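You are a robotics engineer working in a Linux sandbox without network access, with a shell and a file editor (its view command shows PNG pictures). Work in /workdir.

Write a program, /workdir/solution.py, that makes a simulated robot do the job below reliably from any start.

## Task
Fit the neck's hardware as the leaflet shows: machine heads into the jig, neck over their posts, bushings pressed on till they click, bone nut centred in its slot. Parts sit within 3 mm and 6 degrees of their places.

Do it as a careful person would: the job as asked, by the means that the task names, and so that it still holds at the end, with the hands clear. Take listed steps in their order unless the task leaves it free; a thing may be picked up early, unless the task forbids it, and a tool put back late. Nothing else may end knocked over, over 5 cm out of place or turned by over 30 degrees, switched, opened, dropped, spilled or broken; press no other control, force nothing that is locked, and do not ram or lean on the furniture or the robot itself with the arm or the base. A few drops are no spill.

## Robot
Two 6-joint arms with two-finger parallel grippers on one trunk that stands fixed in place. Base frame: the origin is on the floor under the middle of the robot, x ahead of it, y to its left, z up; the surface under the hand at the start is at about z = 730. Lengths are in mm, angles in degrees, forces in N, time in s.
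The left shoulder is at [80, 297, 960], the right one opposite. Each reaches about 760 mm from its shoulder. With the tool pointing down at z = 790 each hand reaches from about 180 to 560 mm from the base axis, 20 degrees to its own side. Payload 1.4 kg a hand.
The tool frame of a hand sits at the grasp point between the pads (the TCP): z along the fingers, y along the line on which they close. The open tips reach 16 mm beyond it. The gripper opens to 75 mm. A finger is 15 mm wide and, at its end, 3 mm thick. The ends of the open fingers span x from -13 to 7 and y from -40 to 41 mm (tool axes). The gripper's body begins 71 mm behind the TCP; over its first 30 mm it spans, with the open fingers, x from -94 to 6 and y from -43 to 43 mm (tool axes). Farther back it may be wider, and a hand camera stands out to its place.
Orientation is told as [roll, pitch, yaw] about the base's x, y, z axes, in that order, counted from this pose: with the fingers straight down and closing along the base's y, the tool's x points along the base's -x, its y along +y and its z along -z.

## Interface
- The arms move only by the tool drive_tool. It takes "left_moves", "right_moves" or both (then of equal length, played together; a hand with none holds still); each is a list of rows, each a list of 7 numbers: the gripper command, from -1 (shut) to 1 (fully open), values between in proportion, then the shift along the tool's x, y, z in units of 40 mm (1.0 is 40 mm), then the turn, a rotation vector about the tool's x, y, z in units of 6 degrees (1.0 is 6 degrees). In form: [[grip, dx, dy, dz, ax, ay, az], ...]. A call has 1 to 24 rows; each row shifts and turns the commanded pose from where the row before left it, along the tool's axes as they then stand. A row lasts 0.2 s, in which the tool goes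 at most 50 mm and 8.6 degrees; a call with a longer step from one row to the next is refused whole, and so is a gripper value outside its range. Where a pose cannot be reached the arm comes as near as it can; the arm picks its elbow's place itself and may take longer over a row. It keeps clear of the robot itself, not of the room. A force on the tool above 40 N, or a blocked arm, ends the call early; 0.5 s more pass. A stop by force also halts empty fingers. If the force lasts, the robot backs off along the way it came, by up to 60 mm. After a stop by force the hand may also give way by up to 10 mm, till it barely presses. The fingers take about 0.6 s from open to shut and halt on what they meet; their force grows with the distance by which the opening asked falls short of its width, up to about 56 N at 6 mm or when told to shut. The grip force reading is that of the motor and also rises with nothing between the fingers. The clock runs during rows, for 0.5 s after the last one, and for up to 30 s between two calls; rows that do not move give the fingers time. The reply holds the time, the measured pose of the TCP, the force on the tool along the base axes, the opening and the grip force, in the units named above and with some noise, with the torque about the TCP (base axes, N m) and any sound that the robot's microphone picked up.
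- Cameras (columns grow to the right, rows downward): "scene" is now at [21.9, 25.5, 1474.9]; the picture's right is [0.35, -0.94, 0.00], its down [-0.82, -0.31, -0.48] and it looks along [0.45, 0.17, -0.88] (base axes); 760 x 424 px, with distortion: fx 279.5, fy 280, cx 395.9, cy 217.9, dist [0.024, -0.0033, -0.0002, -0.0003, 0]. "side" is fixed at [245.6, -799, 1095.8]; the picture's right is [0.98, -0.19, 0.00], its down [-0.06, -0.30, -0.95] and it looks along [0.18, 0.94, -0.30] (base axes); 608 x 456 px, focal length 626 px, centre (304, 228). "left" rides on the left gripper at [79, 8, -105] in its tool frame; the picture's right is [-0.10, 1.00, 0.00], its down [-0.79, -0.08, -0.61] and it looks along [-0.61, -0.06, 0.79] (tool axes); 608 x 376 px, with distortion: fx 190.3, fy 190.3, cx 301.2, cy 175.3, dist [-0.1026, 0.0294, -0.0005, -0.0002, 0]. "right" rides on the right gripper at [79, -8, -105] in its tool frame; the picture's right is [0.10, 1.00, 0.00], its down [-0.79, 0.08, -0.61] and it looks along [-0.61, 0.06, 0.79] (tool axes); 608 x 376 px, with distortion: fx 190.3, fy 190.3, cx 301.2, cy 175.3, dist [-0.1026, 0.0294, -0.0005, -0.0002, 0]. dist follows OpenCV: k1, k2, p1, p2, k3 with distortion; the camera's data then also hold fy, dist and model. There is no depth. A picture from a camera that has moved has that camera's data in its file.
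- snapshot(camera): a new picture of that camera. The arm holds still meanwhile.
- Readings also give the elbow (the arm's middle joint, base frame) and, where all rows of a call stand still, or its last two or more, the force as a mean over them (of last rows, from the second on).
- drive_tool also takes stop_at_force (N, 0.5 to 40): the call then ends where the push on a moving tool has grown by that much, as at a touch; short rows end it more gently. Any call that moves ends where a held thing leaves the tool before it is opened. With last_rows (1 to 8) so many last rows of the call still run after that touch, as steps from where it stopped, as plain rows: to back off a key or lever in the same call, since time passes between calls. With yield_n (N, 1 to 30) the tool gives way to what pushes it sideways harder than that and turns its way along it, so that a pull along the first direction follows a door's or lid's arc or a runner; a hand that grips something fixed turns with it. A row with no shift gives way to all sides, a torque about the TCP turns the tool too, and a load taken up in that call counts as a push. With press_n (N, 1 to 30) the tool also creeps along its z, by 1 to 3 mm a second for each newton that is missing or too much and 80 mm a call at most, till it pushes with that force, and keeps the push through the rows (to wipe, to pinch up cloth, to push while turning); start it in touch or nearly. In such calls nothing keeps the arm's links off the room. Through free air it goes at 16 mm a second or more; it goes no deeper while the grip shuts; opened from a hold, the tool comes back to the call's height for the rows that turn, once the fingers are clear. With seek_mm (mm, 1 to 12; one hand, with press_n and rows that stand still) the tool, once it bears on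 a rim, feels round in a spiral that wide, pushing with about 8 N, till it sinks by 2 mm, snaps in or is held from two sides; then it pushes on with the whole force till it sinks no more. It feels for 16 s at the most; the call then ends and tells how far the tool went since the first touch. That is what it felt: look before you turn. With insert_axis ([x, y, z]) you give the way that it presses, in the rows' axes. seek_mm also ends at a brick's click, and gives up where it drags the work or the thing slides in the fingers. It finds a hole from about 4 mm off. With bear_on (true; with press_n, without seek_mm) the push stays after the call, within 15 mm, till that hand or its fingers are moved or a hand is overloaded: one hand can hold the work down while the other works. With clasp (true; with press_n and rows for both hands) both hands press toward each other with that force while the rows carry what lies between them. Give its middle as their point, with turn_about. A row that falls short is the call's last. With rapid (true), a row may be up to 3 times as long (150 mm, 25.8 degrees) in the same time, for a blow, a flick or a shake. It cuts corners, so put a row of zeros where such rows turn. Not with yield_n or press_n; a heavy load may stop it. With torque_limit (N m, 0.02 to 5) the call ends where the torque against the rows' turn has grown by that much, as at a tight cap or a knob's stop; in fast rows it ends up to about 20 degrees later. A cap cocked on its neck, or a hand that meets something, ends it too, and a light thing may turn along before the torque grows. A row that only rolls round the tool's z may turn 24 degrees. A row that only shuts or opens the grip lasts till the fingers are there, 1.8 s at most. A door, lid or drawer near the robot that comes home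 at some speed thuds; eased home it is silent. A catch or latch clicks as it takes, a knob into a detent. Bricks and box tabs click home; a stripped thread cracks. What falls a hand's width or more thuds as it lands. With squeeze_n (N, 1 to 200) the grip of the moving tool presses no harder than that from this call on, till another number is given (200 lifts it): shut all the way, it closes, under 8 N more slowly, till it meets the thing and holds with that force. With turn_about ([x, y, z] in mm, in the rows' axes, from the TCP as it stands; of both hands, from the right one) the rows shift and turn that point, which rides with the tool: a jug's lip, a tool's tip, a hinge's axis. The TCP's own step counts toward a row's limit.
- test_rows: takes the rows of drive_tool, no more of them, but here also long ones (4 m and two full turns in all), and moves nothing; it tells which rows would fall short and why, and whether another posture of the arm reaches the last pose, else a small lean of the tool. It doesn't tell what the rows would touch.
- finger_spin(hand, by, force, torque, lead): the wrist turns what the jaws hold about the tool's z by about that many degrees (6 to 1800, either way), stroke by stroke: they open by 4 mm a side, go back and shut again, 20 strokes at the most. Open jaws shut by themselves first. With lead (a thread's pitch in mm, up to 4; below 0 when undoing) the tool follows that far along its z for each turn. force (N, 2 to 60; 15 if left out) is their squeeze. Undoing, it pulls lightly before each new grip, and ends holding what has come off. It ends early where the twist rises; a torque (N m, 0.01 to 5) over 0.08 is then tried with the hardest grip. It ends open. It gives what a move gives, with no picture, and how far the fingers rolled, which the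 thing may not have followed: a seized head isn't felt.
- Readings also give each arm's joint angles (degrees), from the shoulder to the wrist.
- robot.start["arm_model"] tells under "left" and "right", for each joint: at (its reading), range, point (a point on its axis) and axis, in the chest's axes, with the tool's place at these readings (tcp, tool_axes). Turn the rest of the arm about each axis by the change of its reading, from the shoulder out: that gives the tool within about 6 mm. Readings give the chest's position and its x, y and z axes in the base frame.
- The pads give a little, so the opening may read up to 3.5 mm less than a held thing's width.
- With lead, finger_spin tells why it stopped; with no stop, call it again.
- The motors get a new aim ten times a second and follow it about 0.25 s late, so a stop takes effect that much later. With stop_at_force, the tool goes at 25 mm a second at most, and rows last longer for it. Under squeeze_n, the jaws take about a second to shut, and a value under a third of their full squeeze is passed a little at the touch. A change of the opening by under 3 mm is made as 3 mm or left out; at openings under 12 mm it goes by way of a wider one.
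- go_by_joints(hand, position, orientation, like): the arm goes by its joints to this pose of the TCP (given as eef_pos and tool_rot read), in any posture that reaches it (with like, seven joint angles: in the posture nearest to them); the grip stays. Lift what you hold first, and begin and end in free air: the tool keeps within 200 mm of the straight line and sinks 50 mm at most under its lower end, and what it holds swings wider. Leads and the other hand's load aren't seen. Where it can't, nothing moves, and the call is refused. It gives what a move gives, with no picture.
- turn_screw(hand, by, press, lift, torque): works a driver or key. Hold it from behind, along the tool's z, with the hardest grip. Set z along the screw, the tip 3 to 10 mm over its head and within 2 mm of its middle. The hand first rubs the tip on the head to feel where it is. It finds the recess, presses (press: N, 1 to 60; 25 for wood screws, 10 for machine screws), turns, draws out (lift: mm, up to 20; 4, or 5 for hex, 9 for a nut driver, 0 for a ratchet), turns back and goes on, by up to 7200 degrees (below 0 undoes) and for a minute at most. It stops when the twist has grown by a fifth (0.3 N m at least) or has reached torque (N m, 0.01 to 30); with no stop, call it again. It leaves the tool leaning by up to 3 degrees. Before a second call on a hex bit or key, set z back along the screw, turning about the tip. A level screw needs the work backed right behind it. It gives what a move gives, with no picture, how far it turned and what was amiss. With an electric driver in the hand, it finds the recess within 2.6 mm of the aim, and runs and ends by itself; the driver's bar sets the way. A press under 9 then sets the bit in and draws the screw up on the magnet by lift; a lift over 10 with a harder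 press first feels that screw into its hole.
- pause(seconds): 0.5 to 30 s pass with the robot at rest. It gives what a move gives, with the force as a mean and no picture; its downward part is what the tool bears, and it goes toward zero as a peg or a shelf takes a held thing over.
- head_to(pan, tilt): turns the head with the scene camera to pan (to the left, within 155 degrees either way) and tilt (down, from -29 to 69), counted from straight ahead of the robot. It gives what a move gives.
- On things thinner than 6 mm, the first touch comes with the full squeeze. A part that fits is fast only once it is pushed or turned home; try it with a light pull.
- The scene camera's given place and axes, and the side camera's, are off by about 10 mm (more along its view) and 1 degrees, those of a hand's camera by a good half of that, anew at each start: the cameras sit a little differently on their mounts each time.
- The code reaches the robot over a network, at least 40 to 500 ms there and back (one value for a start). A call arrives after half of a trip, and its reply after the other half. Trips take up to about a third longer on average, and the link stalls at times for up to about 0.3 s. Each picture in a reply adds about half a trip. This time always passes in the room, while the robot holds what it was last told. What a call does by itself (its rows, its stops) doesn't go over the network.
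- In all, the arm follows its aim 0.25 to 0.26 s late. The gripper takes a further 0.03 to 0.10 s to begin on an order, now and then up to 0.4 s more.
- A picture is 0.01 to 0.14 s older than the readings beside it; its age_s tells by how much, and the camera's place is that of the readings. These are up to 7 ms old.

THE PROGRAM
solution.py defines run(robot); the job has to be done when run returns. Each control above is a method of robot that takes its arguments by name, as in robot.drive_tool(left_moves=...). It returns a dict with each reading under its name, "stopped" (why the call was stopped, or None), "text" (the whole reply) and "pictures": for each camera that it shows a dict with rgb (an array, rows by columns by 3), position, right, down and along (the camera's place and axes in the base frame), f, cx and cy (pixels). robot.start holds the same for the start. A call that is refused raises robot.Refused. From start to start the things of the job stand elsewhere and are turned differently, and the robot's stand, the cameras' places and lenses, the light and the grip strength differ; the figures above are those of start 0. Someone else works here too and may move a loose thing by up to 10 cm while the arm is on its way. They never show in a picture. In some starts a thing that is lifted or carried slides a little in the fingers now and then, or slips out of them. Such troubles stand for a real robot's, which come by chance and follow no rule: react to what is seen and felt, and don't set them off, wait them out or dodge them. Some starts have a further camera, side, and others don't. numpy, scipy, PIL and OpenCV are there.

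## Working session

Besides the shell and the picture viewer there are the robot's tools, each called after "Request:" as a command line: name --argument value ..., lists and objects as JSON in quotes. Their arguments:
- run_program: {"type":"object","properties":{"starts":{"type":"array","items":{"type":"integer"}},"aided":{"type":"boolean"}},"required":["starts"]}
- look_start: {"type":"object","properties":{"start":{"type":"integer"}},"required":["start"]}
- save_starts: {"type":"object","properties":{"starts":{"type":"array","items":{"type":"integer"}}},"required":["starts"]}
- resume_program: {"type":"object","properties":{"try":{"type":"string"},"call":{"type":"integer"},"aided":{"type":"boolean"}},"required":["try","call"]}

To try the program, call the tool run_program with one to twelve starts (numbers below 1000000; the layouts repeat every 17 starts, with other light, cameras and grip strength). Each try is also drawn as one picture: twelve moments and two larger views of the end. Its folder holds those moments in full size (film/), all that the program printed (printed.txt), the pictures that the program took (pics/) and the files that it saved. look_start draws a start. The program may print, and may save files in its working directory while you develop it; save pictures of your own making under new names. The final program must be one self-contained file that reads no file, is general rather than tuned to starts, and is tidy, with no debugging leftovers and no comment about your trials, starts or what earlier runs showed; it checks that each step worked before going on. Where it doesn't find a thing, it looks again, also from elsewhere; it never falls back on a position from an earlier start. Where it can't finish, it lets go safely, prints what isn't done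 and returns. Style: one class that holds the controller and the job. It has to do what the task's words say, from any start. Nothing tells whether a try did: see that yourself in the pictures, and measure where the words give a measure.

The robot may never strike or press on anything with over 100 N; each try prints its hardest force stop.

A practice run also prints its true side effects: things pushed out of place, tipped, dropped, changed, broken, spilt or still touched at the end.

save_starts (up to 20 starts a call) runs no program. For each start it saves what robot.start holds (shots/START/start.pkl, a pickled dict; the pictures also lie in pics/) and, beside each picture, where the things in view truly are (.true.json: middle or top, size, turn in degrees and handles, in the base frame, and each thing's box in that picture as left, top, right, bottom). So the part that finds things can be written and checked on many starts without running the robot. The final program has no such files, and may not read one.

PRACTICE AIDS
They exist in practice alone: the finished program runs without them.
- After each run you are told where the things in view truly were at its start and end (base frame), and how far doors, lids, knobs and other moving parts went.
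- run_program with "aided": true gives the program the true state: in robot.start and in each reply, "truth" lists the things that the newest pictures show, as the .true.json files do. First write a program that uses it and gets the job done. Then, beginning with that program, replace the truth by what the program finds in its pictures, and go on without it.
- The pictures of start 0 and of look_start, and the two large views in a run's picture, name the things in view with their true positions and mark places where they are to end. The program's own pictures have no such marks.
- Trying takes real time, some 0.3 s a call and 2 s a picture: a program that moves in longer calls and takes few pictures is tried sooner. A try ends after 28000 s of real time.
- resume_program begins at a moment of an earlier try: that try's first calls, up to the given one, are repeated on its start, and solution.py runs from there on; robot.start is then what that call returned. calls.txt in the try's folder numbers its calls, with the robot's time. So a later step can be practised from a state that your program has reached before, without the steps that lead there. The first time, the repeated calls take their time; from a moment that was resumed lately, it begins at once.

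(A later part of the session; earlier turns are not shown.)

```bash
cd /workdir && cmp solution.py old/final_060.py && echo same && wc -l solution.py && ls && ls src dev
```

```text
same
1938 solution.py
base.py
core.py
crop.py
dev
dump.py
fing.py
finger.pkl
fit1.py
fit2.py
g.pkl
geo.py
hv.pkl
kin.py
mk.py
mk.sh
mont.py
old
ortho.py
pics
plot.py
poses.pkl
poses2.pkl
rep.py
runs
shots
solution.py
src
src_026
src_028
src_033
src_035
src_044
src_047
src_053
src_059
src_060
src_old
start0
t.py
t2.py
tab.py
v
vis.py
dev:
bare.py
bigs.py
blot2.py
brass.py
brass2.py
bush.py
collect.py
dbg.py
drop.py
edgestat.py
elbows.py
errs.py
fithead.py
fitshape.py
leans.py
leanset.py
n1.py
nuts.py
nuts2.py
nuts3.py
nuts4.py
nuts5.py
nuts6.py
off.py
onpost.py
ov.py
puts.py
r1.py
r2.py
r3.py
second.py
shares.py
side.py
sum.sh
surv.py
t1.py
when.py
x1.py
x2.py
x3.py
x4.py
x5.py
x6.py
y1.py
y2.py
y3.py
zoom.py

src:
a_geom.py
b_shapes.py
c_image.py
c_kinds.py
d_state.py
e_motion.py
f_find.py
g_plan.py
h_job.py
```

```bash
cd /workdir && cat src/c_kinds.py src/d_state.py src/f_find.py
```

```text
# ------------------------------------------------------------------ how each kind of part is handled

YAWS, TILTS = np.arange(24) * 15.0, np.arange(-10, 41, 5.0)
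LEVEL_GRIPS = attitude(YAWS[:, None], TILTS)
FINGER_CORNER = np.array([FINGER_FRONT, 0, FINGER_TIP])


def kind(name, forms, hold, pad, axes=LEVEL_GRIPS, awkward=((TILTS - 12) / 14) ** 2, yaws=YAWS,
         turns=(0,), weight=0.0, recheck=1.5, overrun=4.0, tip=0.0, **more):
    """hold, pad: the points of the part and of the tool that meet in a grip. axes, awkward: the grips'
    attitudes by yaw and tilt, and their cost. yaws: of grips that hold. turns: that change nothing.
    opening, width: of the fingers before and in a grip. give: how it can shift and turn between them.
    entry: the height over its seat at which it must be in line to within `aim`; home: the height under
    which it is in; overrun: how far beyond its seat it is sent. level: of its showing top.
    likeness, share: how well its colours and edges must match. tip: the turn that rights a fallen part."""
    sort = SimpleNamespace(name=name, forms=forms, hold=np.array(hold, float), pad=np.array(pad, float), tip=tip,
                           grips=holding(np.array(hold, float), pad, axes), turns=np.isin(YAWS, turns),
                           awkward=np.where(np.isin(YAWS, yaws)[:, None], awkward, np.inf),
                           weight=weight, recheck=recheck, overrun=overrun, **more)
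    for form in forms:
        form.kind = sort
    return sort


def fallen(sort, forms, hold, pad, tip, headings=(0,), **more):
    """A kind of part as it lies after a fall, its top toward -x. Its tipping grips are tilted far to one side."""
    yaws, tilts = np.array([(heading + 90 - 90 * way, 5 + way * tilt)
                            for heading in headings for way in (1, -1) for tilt in (tip - 40, tip / 2)]).T
    shared = {key: getattr(sort, key) for key in ("opening", "width", "give", "depth", "tint", "likeness", "share")}
    return kind(sort.name, forms, hold, pad, turns=(), tip=tip, yaw_range=360, **{**shared, **more},
                tipping=holding(np.array(hold, float), pad, attitude(yaws, tilts)))


TREBLE, BASS = head_shape(5.0), head_shape(-5.0)
HEAD = kind("machine head", [TREBLE, BASS], (0, 0, 28), (0, 0, 8), recheck=4.0, opening=32, width=(3, 8),
            give=np.array([0.6, 0.1, 1, 0.1, 1, 0.7]), entry=6.0, aim=0.5, home=1.5, depth=2.5,
            tint=PALE, likeness=0.5, share=0.8, level=10.0, yaw_range=360)
BUSHING = kind("bushing", [bushing_shape()], (0, 0, 8.3), (1.5, 0, 11.5), turns=YAWS, opening=28, width=(11.5, 15),
               give=np.array([0.4, 0.2, 1, 0.5, 1, 0.7]), entry=18.0, aim=0.4, home=9.0, depth=2.0,
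               tint=YELLOW, likeness=0.65, share=0.6, level=10.0, yaw_range=1)
NUT = kind("nut", [nut_shape("mirror", "top")], (0, 0, 6), FINGER_CORNER, yaws=(0, 180), opening=22, width=(2.5, 6),
           give=np.array([1, 0.1, 1, 0.1, 1, 0.1]), entry=5.0, aim=0.35, home=3.8, overrun=0.5, depth=1.3,
           tint=PALE, likeness=0.6, share=0.8, level=NUT_HEIGHT, yaw_range=180)
NUT_IN_SLOT, NUT_PLAY = nut_shape("bone side", "top bottom upright"), 1.5
NECK_LEANS, NECK_TILTS = (grid.ravel() for grid in np.meshgrid(np.arange(0, 26, 5.0), (0, 8, 16)))
NECK = kind("neck", [neck_shape()], (0, 246, 16), (0, 0, 2), yaws=(270,), weight=5.0, opening=75,
            axes=about(-ALONG, NECK_LEANS) @ attitude(YAWS[:, None], NECK_TILTS),
            awkward=(NECK_LEANS / 14) ** 2 + (NECK_TILTS / 20) ** 2,
            width=(40, 52), give=np.array([1, 0.3, 1, 0.5, 1, 0.7]), entry=26.0, aim=0.6, home=4.0, depth=3.0)
HEAD_ON_SIDE = fallen(HEAD, [fallen_head_shape(side, shaft) for side in (-1, 1) for shaft in (7.5, 14)],
                      (-27, 0, 10), (0, 0, 12), 60, yaws=(0, 180), level=15.0)
BUSHING_ON_SIDE = fallen(BUSHING, [fallen_bushing_shape(67)], (-1.5, 0, 7), (0, 0, 13.5), 60,
                         yaws=(0, 90, 180, 270), width=(7.5, 15), level=8.0)
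BUSHING_ON_TOP = fallen(BUSHING, [fallen_bushing_shape(180)], (0, 0, 9), (0, 0, 14), 75, YAWS, width=(7.5, 15))
BUSHING_ANYHOW = fallen(BUSHING, [shape([prism(disc(0, 0, 5), 0, 11, "unknown")])], (0, 0, 6.5), (-3, 0, 15.5),
                        60, width=(7.5, 15))
HEAD_ANYHOW = fallen(HEAD, [shape([prism(box(x, x + 32, y, y + 28), 0, 20, "unknown")
                                   for x in (-32, 0) for y in (-28, 0)])],
                     (0, 0, 8), (0, 0, 12), 10, opening=42, width=(2, 30), depth=12.0)

HEAD_SEATS = [(form, flat(side * POST_ROW, y, POCKET_FLOOR, 90 - 90 * side))
              for form, side in ((TREBLE, -1), (BASS, 1)) for y in (POST_PITCH, 0, -POST_PITCH)]
NECK_SEAT = flat(z=POCKET_FLOOR + HOUSING_HEIGHT)
BUSHING_SEAT = flat(z=HOUSING_HEIGHT + STOCK_THICKNESS - SHANK_LENGTH)
NUT_SEAT = flat(*NUT_SLOT)
SEATED = {HEAD.name: spread((0.7, 0.7, 0.15), (0.3, 0.3, 2)), NECK.name: spread((0.8, 0.8, 0.3), (0.05, 0.3, 0.2)),
          BUSHING.name: spread((0.2, 0.2, 2), (1, 1, 0)), NUT.name: spread((1, 0.2, 0.1), (0.5, 0.2, 0.5))}
LEANING = spread((3, 3, 2), 5)
LEAN_TURNS = np.vstack([about(UP, YAWS[::4]) @ ALONG * 12, about(UP, YAWS[::2]) @ ALONG * 24]) * DEG
LEANS = flat(8, 0, 9) @ pose(axes=turn(LEAN_TURNS)) @ flat(-8, 0, -9)
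ASIDES = np.array([(0, 0), (-1, 0), (-4, 0), (3, 0), (0, 3), (0, -3), (-7, 0), (6, 0)])   # along, across the pads
JIG_GRIPS = holding(np.array([-25, POST_PITCH, POCKET_FLOOR + 1]), FINGER_CORNER, attitude(0, np.arange(20, 41, 5.0)))
EASY_REACH, MOST_PULL = 575.0, 41.0
RELAY_COST, TRIES = 2.0, 12
FELT_CELL = 1.5
PRESS_OPENING, FIRST_PRESS, HARDEST_PRESS = 9.0, 25.0, 34.0


def cheapest(costs, count=60):
    """Indices of the lowest finite costs, in order."""
    order = np.argsort(costs, axis=None)[:count]
    return zip(*np.unravel_index(order[np.isfinite(costs.ravel()[order])], costs.shape))


# ------------------------------------------------------------------ the controller and the job

JOINTS = [0, 1, 3, 4, 5, 6]
STIFFNESS = np.array([80, 80, 80, 10, 10, 10]) * 1000.0   # N mm per radian
FRICTION = np.array([0.42, 0.45, 0.9, 0.9, 0.8, 0.75]) * DEG   # by how much each joint trails
FRICTION_BY_REACH = np.array([0, 0.0023, 0, 0, 0, 0]) * DEG
LEAD_GUESS = np.r_[np.zeros(9), 0.9, np.ones(6)]
LEAD_DOUBT = np.r_[np.full(6, 0.12 * DEG), np.ones(3), 0.8, np.full(6, 0.25)]
LEAD_DRIFT = np.r_[np.full(6, 0.05 * DEG), np.ones(3), 0.1, np.full(6, 0.04)]
LOAD = 9   # the place of the load among the unknowns of the lead
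KICK_YIELD = 0.4   # the share of a one-row kick beyond its friction that a wrist joint follows
STRAIGHTEST_ELBOW, WORKING_ELBOW = 25 * DEG, 34 * DEG
TRAVEL_HEIGHT = 100.0
EASY_POSTURE = np.array([0, 35, 95, 45, 90, 0]) * DEG
WANDER = spread(1.2, 0.25)   # what the model of an arm's errors leaves unexplained
LYING = spread((1, 1, 0), (0, 0, 1))   # the ways in which a thing slides on a level top


class Job:
    """The robot, what is known of it and of the things, and the steps of the job."""

    def __init__(self, robot):
        self.robot = robot
        self.reply = robot.start
        self.nodes, self.click_heard = [], False
        self.cover = np.zeros((0, 0))
        self.hands = [self.new_hand(name) for name in ("left", "right")]
        self.head_camera = self.new_node("scene", None, flat(), np.zeros(6))
        self.board = self.new_node("board", None, flat(), np.zeros(6), board_shape())
        self.jig = self.new_node("jig", self.board, flat(), np.zeros(6), jig_shape())
        self.neck, self.nut = self.new_part(NECK), self.new_part(NUT)
        self.heads, self.bushings = ([self.new_part(sort) for _ in range(6)] for sort in (HEAD, BUSHING))
        self.parts = self.heads + [self.neck] + self.bushings + [self.nut]
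        self.stands, self.taken_spots = [], []
        self.watcher, self.neck_rest, self.jig_rest = None, None, None

    # ---- what is known: a tree of frames with a joint covariance

    def new_node(self, name, parent, local, sigma, form=None):
        size = len(self.cover)
        node = SimpleNamespace(name=name, parent=parent, local=local, form=form, errors=None, found=False,
                               faint=False, slot=slice(size, size + len(sigma)))
        self.cover = np.pad(self.cover, (0, len(sigma)))
        self.cover[node.slot, node.slot] = np.diag(sigma ** 2)
        self.nodes.append(node)
        return node

    def new_part(self, sort):
        part = self.new_node(sort.name, self.board, flat(), np.zeros(6), sort.forms[0])
        part.kind, part.opening, part.seat, part.presses, part.clicked = sort, sort.opening, None, 0, False
        return part

    @property
    def things(self):
        """The things whose places are known."""
        return [node for node in self.nodes if node.found]

    def new_hand(self, name):
        """An arm's unknowns: local error, base error, and each joint's offset, scale and flex."""
        start = self.robot.start
        model, chest = start["arm_model"][name], np.array(start["chest position"])
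        sigma = np.r_[WANDER, spread(9, 0.5), np.repeat([2.2, 0.8, 1.0], 6) * DEG]
        hand = self.new_node(name, None, None, sigma)
        hand.errors = np.zeros(len(sigma))
        hand.zero, hand.limits = (np.array(model[key])[JOINTS] * DEG for key in ("at", "range"))
        hand.pivots, hand.axes = np.array(model["point"])[JOINTS] + chest, np.array(model["axis"])[JOINTS]
        hand.axes /= np.linalg.norm(hand.axes, axis=1, keepdims=True)
        hand.home = pose(model["tcp"] + chest, Rotation.from_matrix(np.array(model["tool_axes"]).T).as_matrix())
        hand.q, hand.aim = self.joints_read(hand), self.pose_read(hand)
        hand.lead, hand.lead_cover = LEAD_GUESS.copy(), np.diag(LEAD_DOUBT ** 2)
        hand.kick, hand.grip = np.full((2, 6), 1.2 * DEG), 1.0
        mount = invert(hand.aim) @ camera_pose(start["pictures"][name])
        hand.eye, hand.camera = mount[:3, 3], self.new_node(name, hand, mount, spread((4, 4, 8), 0.5))
        return hand

    def place(self, node):
        if node is None:
            return np.eye(4)
        if node.errors is not None:
            return self.true_tool(node, node.q)[0]
        return self.place(node.parent) @ node.local

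    def slack(self, node):
        """How a frame moves, along its own axes, with each of the unknowns."""
        out = np.zeros((6, len(self.cover)))
        if node is None:
            return out
        if node.errors is not None:
            place, jacobian, terms = self.true_tool(node, node.q)
            world = np.hstack([np.eye(6), adjoint(pose(-place[:3, 3])), *(jacobian * terms[:, None])])
            out[:, node.slot] = np.kron(np.eye(2), place[:3, :3].T) @ world
            return out
        out[:, node.slot] = np.eye(6)
        return out + adjoint(invert(node.local)) @ self.slack(node.parent)

    def between(self, frame, node):
        """Pose of a node in another's frame, and how it changes with the unknowns."""
        seen = invert(self.place(frame)) @ self.place(node)
        return seen, self.slack(node) - adjoint(invert(seen)) @ self.slack(frame)

    def learn(self, sense, prior, change, weight):
        """Takes in a change that was found, with this weight, in what `sense` makes of the unknowns."""
        link = self.cover @ sense.T
        step = link @ np.linalg.solve(prior, change)
        self.cover -= link @ np.linalg.solve(np.eye(len(prior)) + weight @ prior, weight) @ link.T
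        self.cover = (self.cover + self.cover.T) / 2
        for node in self.nodes:
            if node.errors is not None:
                node.errors = node.errors + step[node.slot]
            else:
                node.local = node.local @ twist(step[node.slot])

    def attach(self, node, parent):
        """From now on a thing moves with another."""
        node.local, sense = self.between(parent, node)
        node.parent = parent
        change = np.eye(len(self.cover))
        change[node.slot] = sense
        self.cover = change @ self.cover @ change.T

    def doubt(self, node, sigma, frame=np.eye(4)):
        """Allows that a thing has moved by about this much, told in a frame on it."""
        self.cover[node.slot, node.slot] += adjoint(frame) * sigma ** 2 @ adjoint(frame).T

    @staticmethod
    def pinch(part):
        """The frame on a held part that lies between the pads, with y along the line on which they close."""
        tool = invert(part.local)
        return flat(*carry(tool, part.kind.pad), np.arctan2(-tool[0, 1], tool[1, 1]) / DEG)

    def square_up(self, part):
        """The closing pads bring a light part into the middle between them and in line with them."""
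        frame = flat(*part.kind.hold, yaw_of(self.pinch(part)))
        if part is self.nut:
            frame = flat(*part.kind.hold)
        seen = part.local @ frame
        across = ALONG * np.sign(seen[1, 1])
        part.local = pose(seen[:3, 3] * [1, 0, 1], turn(np.cross(seen[:3, 1], across)) @ seen[:3, :3]) @ invert(frame)
        change = np.eye(len(self.cover))
        change[part.slot, part.slot] = adjoint(frame) * (part.kind.give > 0.2) @ adjoint(invert(frame))
        self.cover = change @ self.cover @ change.T

    def loosen(self, thing, shift):
        """Allows that a thing has moved by about this many mm, in the ways that are open to it."""
        size = np.ptp(thing.form.points, axis=0).max()
        angle = shift * min(2.5, 160 / size)
        if thing.parent.errors is not None:
            self.doubt(thing, spread(shift, angle) * thing.kind.give, self.pinch(thing))
            if thing is self.neck:
                self.doubt(thing, spread(0, (0, 2 * shift, 0)), flat(z=13))
        else:
            lying = thing.parent is self.board and lean_of(thing.local) < 1
            self.doubt(thing, spread(shift, angle) * (LYING > 0 if lying else 1), pose(thing.form.points.mean(0)))

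    def suppose(self, node, parent, local, sigma):
        """Forgets where a thing was, and takes it to be about here."""
        node.parent, node.local = parent, local
        self.cover[node.slot] = self.cover[:, node.slot] = 0
        self.doubt(node, sigma)

    # ---- seeing

    def view(self, camera, lens=None):
        """A picture, good for as long as the camera stays where it is."""
        lens = lens or self.robot.snapshot(camera=camera.name)["pictures"][camera.name]
        hand = camera.parent
        if hand is not None:
            if np.linalg.norm(carry(self.pose_read(hand), hand.eye) - lens["position"]) > 0.55:
                self.take(self.robot.pause(seconds=0.5))   # the arm has crept on since it was read
            hand.eye = carry(invert(self.pose_read(hand)), lens["position"])
        image = cv2.GaussianBlur(lens["rgb"].astype("f4"), (0, 0), 0.6)
        return SimpleNamespace(camera=camera, lens=lens, image=image)

    def scene(self, camera):
        solid = [(thing.form, thing) for thing in self.things]
        solid += [(gripper_shape(self.opening(hand), 1.0), hand) for hand in self.hands]
< truncated lines 261-427 >
...aces on the board for the neck or the jig, and takes the one that fits best."""
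        def tried(place):
            self.suppose(thing, self.board, flat(z=height) @ place, np.zeros(6))
            self.doubt(thing, spread((4, 6, 0.3), (0.03, 0.03, 1)), flat(y=250))
            if thing is self.neck and not as_laid_out:   # it may have come off its blocks
                self.doubt(thing, spread((0, 0, 8), (2, 3, 0)), flat(y=250))
            result = self.match(view, [thing])
            return result.share[0] * result.length[0] ** 0.4

        frame = self.between(view.camera, self.board)[0] @ flat(z=height + top)
        yaws = np.add.outer((0, 180), np.arange(-30, 31, 1.5)).ravel()
        taken = [other.local for other in (self.neck, self.jig) if other.found and as_laid_out]
        places, axis = [], np.outer((0, 250, 500), ALONG)
        for _, _, place in sightings(view, frame, (340, 500), 4.0, yaws, RED, [stamp(thing.form, 4.0, 12)]):
            points = carry(place, axis)
            if (len(places) < (1 if as_laid_out else 10) and (np.abs(points[:, :2]) < np.add(BOARD_HALF, 30)).all()
                    and all(np.abs(points - carry(other, axis)).max() > 30 for other in places)
                    and all(abs(carry(invert(other), points[1])[0]) > 50 for other in taken)):
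                places.append(place)
        if places:
            tried(max(places, key=tried))
            thing.found = True
        return thing.found

    def look_down_at(self, point, hands=None, distance=120.0, tilt=-5.0):
        """Brings a camera over a point of the board, with the hand as near to this tilt as the arms allow."""
        poses = holding(carry(self.place(self.board), point), (0, 0, distance), LEVEL_GRIPS)
        hand, goal = self.easiest(hands or self.hands, poses, ((TILTS - tilt) / 20) ** 2)
        if hand is None:
            return None
        self.make_way(hand)
        hand.grip = 1.0
        self.travel(hand, goal)
        return self.look(hand)

    def search(self, parts, near=None):
        """Looks over the board from one place after another, then at another slant, till these parts are found."""
        stations = [(-30, y, 0) for y in (-320, -190, -60, 70)]
        stations += [(x, y, 0) for x in (-110, 70) for y in (-390, -260, -130, 0, 130, 260)]
        if near is not None:
            stations = [(*near[:2], 0)] + sorted(stations, key=lambda at: np.linalg.norm(at - near))
        for tilt in (-5.0, 15.0):
            for station in np.array(stations):
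                view = self.look_down_at(station, tilt=tilt)
                if view is None:
                    continue
                for sort in (HEAD, BUSHING, NUT) + (() if near is None else (HEAD_ON_SIDE,)):
                    self.find_parts(view, sort, parts, station, near is None)
                if near is not None:
                    self.find_fallen(view, parts[0], station)
                if all(part.found for part in parts):
                    return
        raise LookupError("a %s is not to be found" % next(part.name for part in parts if not part.found))

    def find_parts(self, view, sort, parts, station, as_laid_out):
        """Finds as many of these parts as show as one kind in a picture round a point of the board."""
        parts, tried, dismissed = [part for part in parts if part.name == sort.name and not part.found], [], []
        if not parts:
            return
        level = flat(*station[:2], sort.level + STAND_HEIGHT * (as_laid_out and sort is not HEAD))
        stamps = [stamp(form, 1.5, 6) for form in sort.forms]
        eye = self.between(self.board, view.camera)[0]
        yaws = np.arange(0, sort.yaw_range, 7.5) - 90 * (sort is NUT)
        for score, number, seen in sightings(view, invert(eye) @ level, (150, 150), 1.5, yaws, sort.tint, stamps):
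            if not parts or len(tried) > 7 or score < sort.likeness:
                break
            points = carry(level @ seen, sort.forms[number].points)
            middle = points.mean(0)
            if (sum(np.linalg.norm(middle - at) < 12 for at in tried) > 1
                    or any(np.linalg.norm(middle - at) < 8 for at in dismissed)):
                continue
            others = [thing for thing in self.things[1:] if as_laid_out or thing.name not in ("jig", "neck")]
            hidden = cast(self.scene(view.camera)[-2:], np.zeros(3), carry(invert(eye), points))[0] < 1
            known = np.isfinite(cast(self.on_board(others), eye[:3, 3], points - eye[:3, 3])[0])
            if hidden.mean() > 0.05 or known.mean() > 0.25:
                dismissed.append(middle)
                continue
            tried.append(middle)
            parts[0].kind, parts[0].form = sort, sort.forms[number]
            guesses = self.guesses(parts[0], level @ seen, eye[:3, 3], as_laid_out)
            if self.choose(view, parts[0], guesses, sort.share):
                parts = parts[1:]

    def on_board(self, things):
        """Things as shapes with their poses in the board's frame."""
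        return [(thing.form, self.between(self.board, thing)[0]) for thing in things]

    def obstacles(self, ignored):
        return self.stands + self.on_board(thing for thing in self.things if thing is not ignored)

    def ground_under(self, part, place):
        """Points of a part's underside at a pose on the board, and the height of what lies under each."""
        points = carry(place, part.form.skin[part.form.skin[:, 2] < 7.5])
        return points, np.maximum(heights(self.obstacles(part), points)[0], -BOARD_THICKNESS)

    def guesses(self, part, seen, eye, as_laid_out):
        """The ways in which a part may lie whose top shows at a pose: (shape, pose, sigma)."""
        sort, ray = part.kind, seen[:3, 3] - eye
        upright = seen @ flat(z=-sort.level)
        if as_laid_out and sort is not HEAD:
            return [(sort.forms[0], upright, spread((2.5, 2.5, 0.1), (0.5, 0.5, 4 * (sort is NUT))))]
        points, ground = self.ground_under(part, upright)
        leans, sigma = [np.zeros(3)], spread((2.5, 2.5, 0.2), (0.2, 0.2, 5 * (sort is not BUSHING)))
        if sort is HEAD and np.ptp(ground) > 2:
            axis = np.cross((ground - ground.mean()) @ points, UP)
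            leans, sigma = np.outer((0, 10, 20), axis / (np.linalg.norm(axis) + 1e-9) * DEG), LEANING
        found = []
        for lean in leans:
            place = pose(upright[:3, 3], turn(lean) @ upright[:3, :3])
            points, ground = self.ground_under(part, place)
            rise = (ground - points[:, 2]).max()
            found += [(form, pose(ray * rise / ray[2]) @ place, sigma) for form in sort.forms]
        return found

    def choose(self, view, part, guesses, least_share, favour_first=1.0):
        """Takes the guess that fits a picture best as a part's place, if it fits well enough."""
        def tried(form, place, sigma):
            part.kind, part.form = form.kind, form
            self.suppose(part, self.board, place, np.zeros(6))
            self.doubt(part, sigma, pose(form.points.mean(0)))
            return self.match(view, [part])

        results = [tried(*guess) for guess in guesses]
        scores = [result.share[0] * result.length[0] ** 0.4 * (result.share[0] > least_share) for result in results]
        scores[0] *= favour_first
        best = int(np.argmax(scores))
        part.found = scores[best] > 0 and results[best].length[0] > 20
        if part.found:
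            self.learn(*tried(*guesses[best]).lesson)
            part.found = not (part is self.nut and self.like_a_fret(part))
        return part.found

    def find_lean(self, hand, head):
        """Tries leans to all sides for a head on uneven ground, whose post shows well only from near."""
        if head.parent is self.board and np.ptp(self.ground_under(head, head.local)[1]) > 2:
            guesses = [(head.form, head.local, spread(1, 1))] + [(head.form, at, LEANING) for at in head.local @ LEANS]
            if not self.choose(self.look(hand), head, guesses, 0.5, favour_first=1.17):
                raise RuntimeError("a leaning machine head is not where it was")

    def find_fallen(self, view, part, point):
        """Allows that a strayed part has fallen: seeks a bushing by its brass, a head at a pocket or as a blot."""
        if part.name == BUSHING.name and (part.found or self.find_brass(view, part, point, 110)):
            self.see_how_it_lies(part)
        elif part.name == HEAD.name and not part.found:
            self.find_at_pocket(view, part, point)
            for blot in self.blots(view, point, 110):
                if not part.found:
                    self.see_what_lies_at(blot[:3, 3], part)

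    def find_at_pocket(self, view, head, point):
        """Tries leans to all sides for a head that may have fallen onto an empty pocket's rim near a point."""
        for form, seat in HEAD_SEATS:
            place = self.between(self.board, self.jig)[0] @ seat
            if (np.linalg.norm((place[:3, 3] - point)[:2]) < 30 and not head.found
                    and all(other.seat is not seat for other in self.heads)):
                head.form, guesses = form, []
                for leaning in place @ LEANS:
                    points, ground = self.ground_under(head, leaning)
                    guesses.append((form, flat(z=(ground - points[:, 2]).max()) @ leaning, LEANING))
                self.choose(view, head, guesses, 0.85)

    def find_brass(self, view, bushing, point, reach):
        """Takes a brass spot near a point of the board, if it is no known thing, for a bushing that lies anyhow."""
        eye, level = self.between(self.board, view.camera)[0], flat(*point + 6 * UP)
        ground, foot = self.on_board((self.board, self.jig, self.neck)), eye[:3, 3] - 6 * UP
        known = self.on_board(part for part in self.parts if part.found and part is not self.neck) + self.stands
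        known += [(form, eye @ place) for form, place in self.scene(view.camera)[-2:]]
        for spot in brass_spots(view, invert(eye) @ level, reach):
            rays = carry(level, spot[None]) - eye[:3, 3]
            if cast(ground, eye[:3, 3], rays)[0] < cast(known, eye[:3, 3], rays)[0]:
                depth = min(cast(ground, foot, rays)[0][0], 1.4)
                return self.take_for(bushing, BUSHING_ANYHOW, pose(foot + rays[0] * depth))
        return False

    def blots(self, view, point, reach):
        """Poses of the unknown things of a head's size that show on the felt round a point."""
        points, covered = self.covered_felt(view, point, reach)
        covered = cv2.morphologyEx(covered.astype("u1"), cv2.MORPH_CLOSE, np.ones((5, 5)))
        count, labels = cv2.connectedComponents(covered)
        eye, found = self.between(self.board, view.camera)[0][:3, 3], []
        for blot in (points[labels == label] for label in range(1, count)):
            if 280 < len(blot) * FELT_CELL ** 2 < 1500:
                middle, way = blot.mean(0), np.linalg.eigh(np.cov(blot.T))[1][:, -1]
                found.append(flat(*(middle + (eye - middle) * 10 / eye[2])[:2], yaw=np.arctan2(way[1], way[0]) / DEG))
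        return found

    def see_what_lies_at(self, point, head):
        """Looks straight at a blot. If it is no standing or fallen head, it is taken for one that lies anyhow."""
        view = self.look_down_at(point)
        if view is not None:
            for sort in (HEAD, HEAD_ON_SIDE):
                self.find_parts(view, sort, [head], point, False)
            for blot in [] if head.found else self.blots(view, point, 45):
                self.take_for(head, HEAD_ANYHOW, blot)

    def take_for(self, part, sort, place):
        part.kind, part.form, part.found = sort, sort.forms[0], True
        self.suppose(part, self.board, place, spread(0.5, 0.1))
        return True

    def lies_on_its_side(self, view, bushing, point):
        """Tells by its outline whether a bushing lies on its side near a point of the felt, and takes its place."""
        middle = flat(*point[:2], 5)
        shapes = [(sort.forms[0], flat(z=-5, yaw=yaw))
                  for sort, yaws in ((BUSHING, [0]), (BUSHING_ON_TOP, [0]), (BUSHING_ON_SIDE, YAWS)) for yaw in yaws]
        misfits, shifts = outline_fits(view, self.between(view.camera, self.board)[0] @ middle, shapes)
        best = int(np.argmin(misfits))
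        bushing.found = misfits[best] < min(0.08, 0.75 * min(misfits[:2]))
        if bushing.found:
            bushing.kind, bushing.form = BUSHING_ON_SIDE, shapes[best][0]
            self.suppose(bushing, self.board, middle @ shifts[best] @ shapes[best][1], spread((1, 1, 0.2), (1, 1, 5)))
        return bushing.found

    def see_how_it_lies(self, bushing):
        """Tells from near whether a strayed bushing stands, is upside down, or lies on its side or against a thing."""
        point = bushing.local[:3, 3]
        guesses = [(sort.forms[0], flat(*point), spread((2, 2, 0.2), (0.2, 0.2, 0)))
                   for sort in (BUSHING, BUSHING_ON_TOP)]
        view = self.look_down_at(point, distance=85.0, tilt=-10.0 if bushing.kind.tip else 10.0)
        if view is None or self.choose(view, bushing, guesses, 0.75):
            return
        around = point + about(UP, YAWS) @ ALONG * 14
        in_the_open = np.ptp(heights(self.obstacles(bushing), around)[0]) < 1 and point[2] < 1
        if in_the_open and (self.lies_on_its_side(view, bushing, point) or self.choose(view, bushing, guesses, 0.5)):
            return
        self.find_brass(view, bushing, point, 15)

    def covered_felt(self, view, point, reach):
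        """Points of the felt round a point, and for each whether a thing that is not known covers it."""
        board = self.between(view.camera, self.board)[0]
        points = point * (1 - UP) + grid_of(*[np.arange(-reach, reach, FELT_CELL)] * 2)
        rays = carry(board, points)
        scene = self.scene(view.camera) + [(form, board @ place) for form, place in self.stands]
        material = cast(scene, np.zeros(3), rays.reshape(-1, 3))[1].reshape(rays.shape[:2])
        felt = (material == MATERIALS.index("felt")) & in_picture(view.lens, rays)
        felt = cv2.erode(felt.astype("u1"), np.ones((7, 7))) > 0
        green = greenness(view.image) / (view.image.sum(2) + 20)
        green = cv2.remap(green, project(view.lens, rays).astype("f4"), None, cv2.INTER_LINEAR)
        return points, felt & (green < 0.3 * np.median(green[felt])) if felt.any() else felt

    def is_bare(self, view, part, spot):
        """Tells whether the felt shows round a spot for a part, wherever no known thing hides it."""
        points, covered = self.covered_felt(view, carry(spot, part.form.points.mean(0)), 48)
        near = distance(part.form, carry(invert(spot), points + 5 * UP)) < 12
        return (covered & near).sum() * FELT_CELL ** 2 < 60

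    def like_a_fret(self, part):
        seen = self.between(self.neck, part)[0]
        return abs(seen[0, 3]) < 30 and seen[1, 3] > 105 and abs(seen[0, 0]) > 0.97
```

```bash
cd /workdir && cat src/g_plan.py
```

```text
    # ---- planning

    def effort(self, hand, poses):
        """How hard each pose is for an arm; infinite out of its reach."""
        cost = np.full(poses.shape[:-2], np.inf)
        near = np.linalg.norm((poses[..., :3, 3] - hand.pivots[0])[..., :2], axis=-1) < 680
        if near.any():
            q, miss = self.solve(hand, poses[near])
            q = q / DEG
            cost[near] = np.where(miss < 0.5, (np.maximum(65 - q[:, 2], 0) / 13) ** 2 + ((q[:, 4] - 90) / 40) ** 2
                                  + (q[:, 5] / 75) ** 2 + ((q[:, 1] - 30) / 50) ** 2, np.inf)
        return cost

    def in_reach(self, hand, *goals):
        """Asks the robot whether a hand can go to these poses, each of them from above."""
        aim, rows = hand.aim, []
        for stop in (flat(z=height) @ goal for goal in goals for height in (60, 0, 60)):
            stop = self.nominal_tool(hand, self.solve(hand, stop)[0])[0]
            rows.append([hand.grip] + (untwist(invert(aim) @ stop) / spread(40, 6)).tolist())
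            aim = stop
        try:
            return "robot's body" not in self.robot.test_rows(**{hand.name + "_moves": rows})["text"]
        except self.robot.Refused:
            return True

    def easiest(self, hands, poses, awkward):
        """The hand and the one of these poses that go best together, or twice None."""
        for index in cheapest(np.array([self.effort(hand, poses) for hand in hands]) + awkward):
            if self.in_reach(hands[index[0]], poses[index[1:]]):
                return hands[index[0]], poses[index[1:]]
        return None, None

    def clashes(self, part, poses):
        """For each tool pose at a part, whether the hand would meet another thing, open or as it closes."""
        gripper, hit = gripper_shape(part.opening, with_camera=True), np.zeros(len(poses), bool)
        corners = np.vstack([gripper.corners, gripper_shape(part.kind.width[1]).corners])
        for thing in self.things:
            seen = invert(poses) @ self.place(thing)
            if thing is part or thing is part.parent is self.neck or not len(poses):
                continue
            points = thing.form.points[np.linalg.norm(carry(seen[0], thing.form.points), axis=1) < 170]
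            if len(points) and thing is not self.board:
                hit |= (distance(gripper, carry(seen, points[::1 + len(points) // 250])) < 2.5).any(-1)
            if len(points) or thing is self.board:
                hit |= (distance(thing.form, carry(invert(seen), corners)) < 0.5).any(-1)
        return hit

    def free_spots(self, part, keep_clear, tipped=np.eye(4)):
        """Places on the felt to put a part down at, each with the yaws at which it fits there."""
        cell, half = 3.0, np.array(BOARD_HALF) + 45
        x, y = (np.arange(-size, size, cell) for size in half)
        bare = np.abs(heights(self.obstacles(part) + self.taken_spots + keep_clear, grid_of(x, y))[0]) < 1
        room = cv2.distanceTransform(bare.astype("u1"), cv2.DIST_L2, 5) * cell
        footprints = carry(flat(yaw=YAWS) @ tipped, part.form.corners)[..., :2]
        for row in np.arange(-330, 331, 45.0):
            spots = grid_of(np.arange(-150, 151, 10.0), np.array([row]))[0]
            cells = ((spots[:, None, None, :2] + footprints + half) / cell + 0.5).astype(int)
            fits = room[cells[..., 1], cells[..., 0]].min(-1) > 14
            best = np.argmax(fits.sum(1) - np.abs(carry(self.place(self.board), spots)[:, 0] - 380) / 15)
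            if fits[best].any():
                yield flat(*spots[best]), fits[best]

    def plan(self, part, base, seat, keep_clear=None):
        """The next carry of a part on its way to a seat on a base: hand, grip, and base and pose to end at.

        With shapes to keep clear, or if it does not stand level, it goes to a free place on the felt."""
        sort, hands = part.kind, self.hands[:1] if part is self.neck else self.hands

        def efforts(frame):
            """By the part's turn at this pose, hand, grip's yaw and grip's tilt."""
            plain = np.array([self.effort(hand, frame @ sort.grips) for hand in hands])
            return np.array([np.roll(plain, -k, 1) for k in range(len(YAWS))])

        start = efforts(self.place(part))[0] / 2 + sort.awkward / 3
        able = np.isfinite(start).any(0)
        able[able] = ~self.clashes(part, self.place(part) @ sort.grips[able])
        start[:, ~able] = np.inf
        final = efforts(self.place(base) @ seat) + sort.awkward
        final[~sort.turns] = np.inf
        aside = keep_clear or part is not self.neck and lean_of(self.between(self.board, part)[0]) > 4
        targets, costs = [(base, seat)], [start + final + (np.inf if aside else 0)]
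        if costs[0].min() > RELAY_COST + 1 and part is not self.neck:
            for spot, fits in self.free_spots(part, keep_clear or []):
                there = efforts(self.place(self.board) @ spot) / 2 + sort.awkward / 3
                onward = np.where(fits, np.minimum((there + final.min(0)).min((1, 2, 3)), 50), np.inf)
                targets.append((self.board, spot))
                costs.append(start + there + onward[:, None, None, None] + RELAY_COST)
        for target, k, h, *g in cheapest(np.array(costs)):
            frame, local = targets[target][0], targets[target][1] @ flat(yaw=YAWS[k])
            grip = sort.grips[tuple(g)]
            begin, end = self.place(part) @ grip, self.place(frame) @ local @ grip
            if not (target and self.clashes(part, end[None])[0]) and self.in_reach(hands[h], begin, end):
                return hands[h], grip, frame, local
        part.opening = min(sort.opening, sort.width[1] + 5)   # it may be hemmed in
        raise RuntimeError("no way to carry a %s" % part.name)
```

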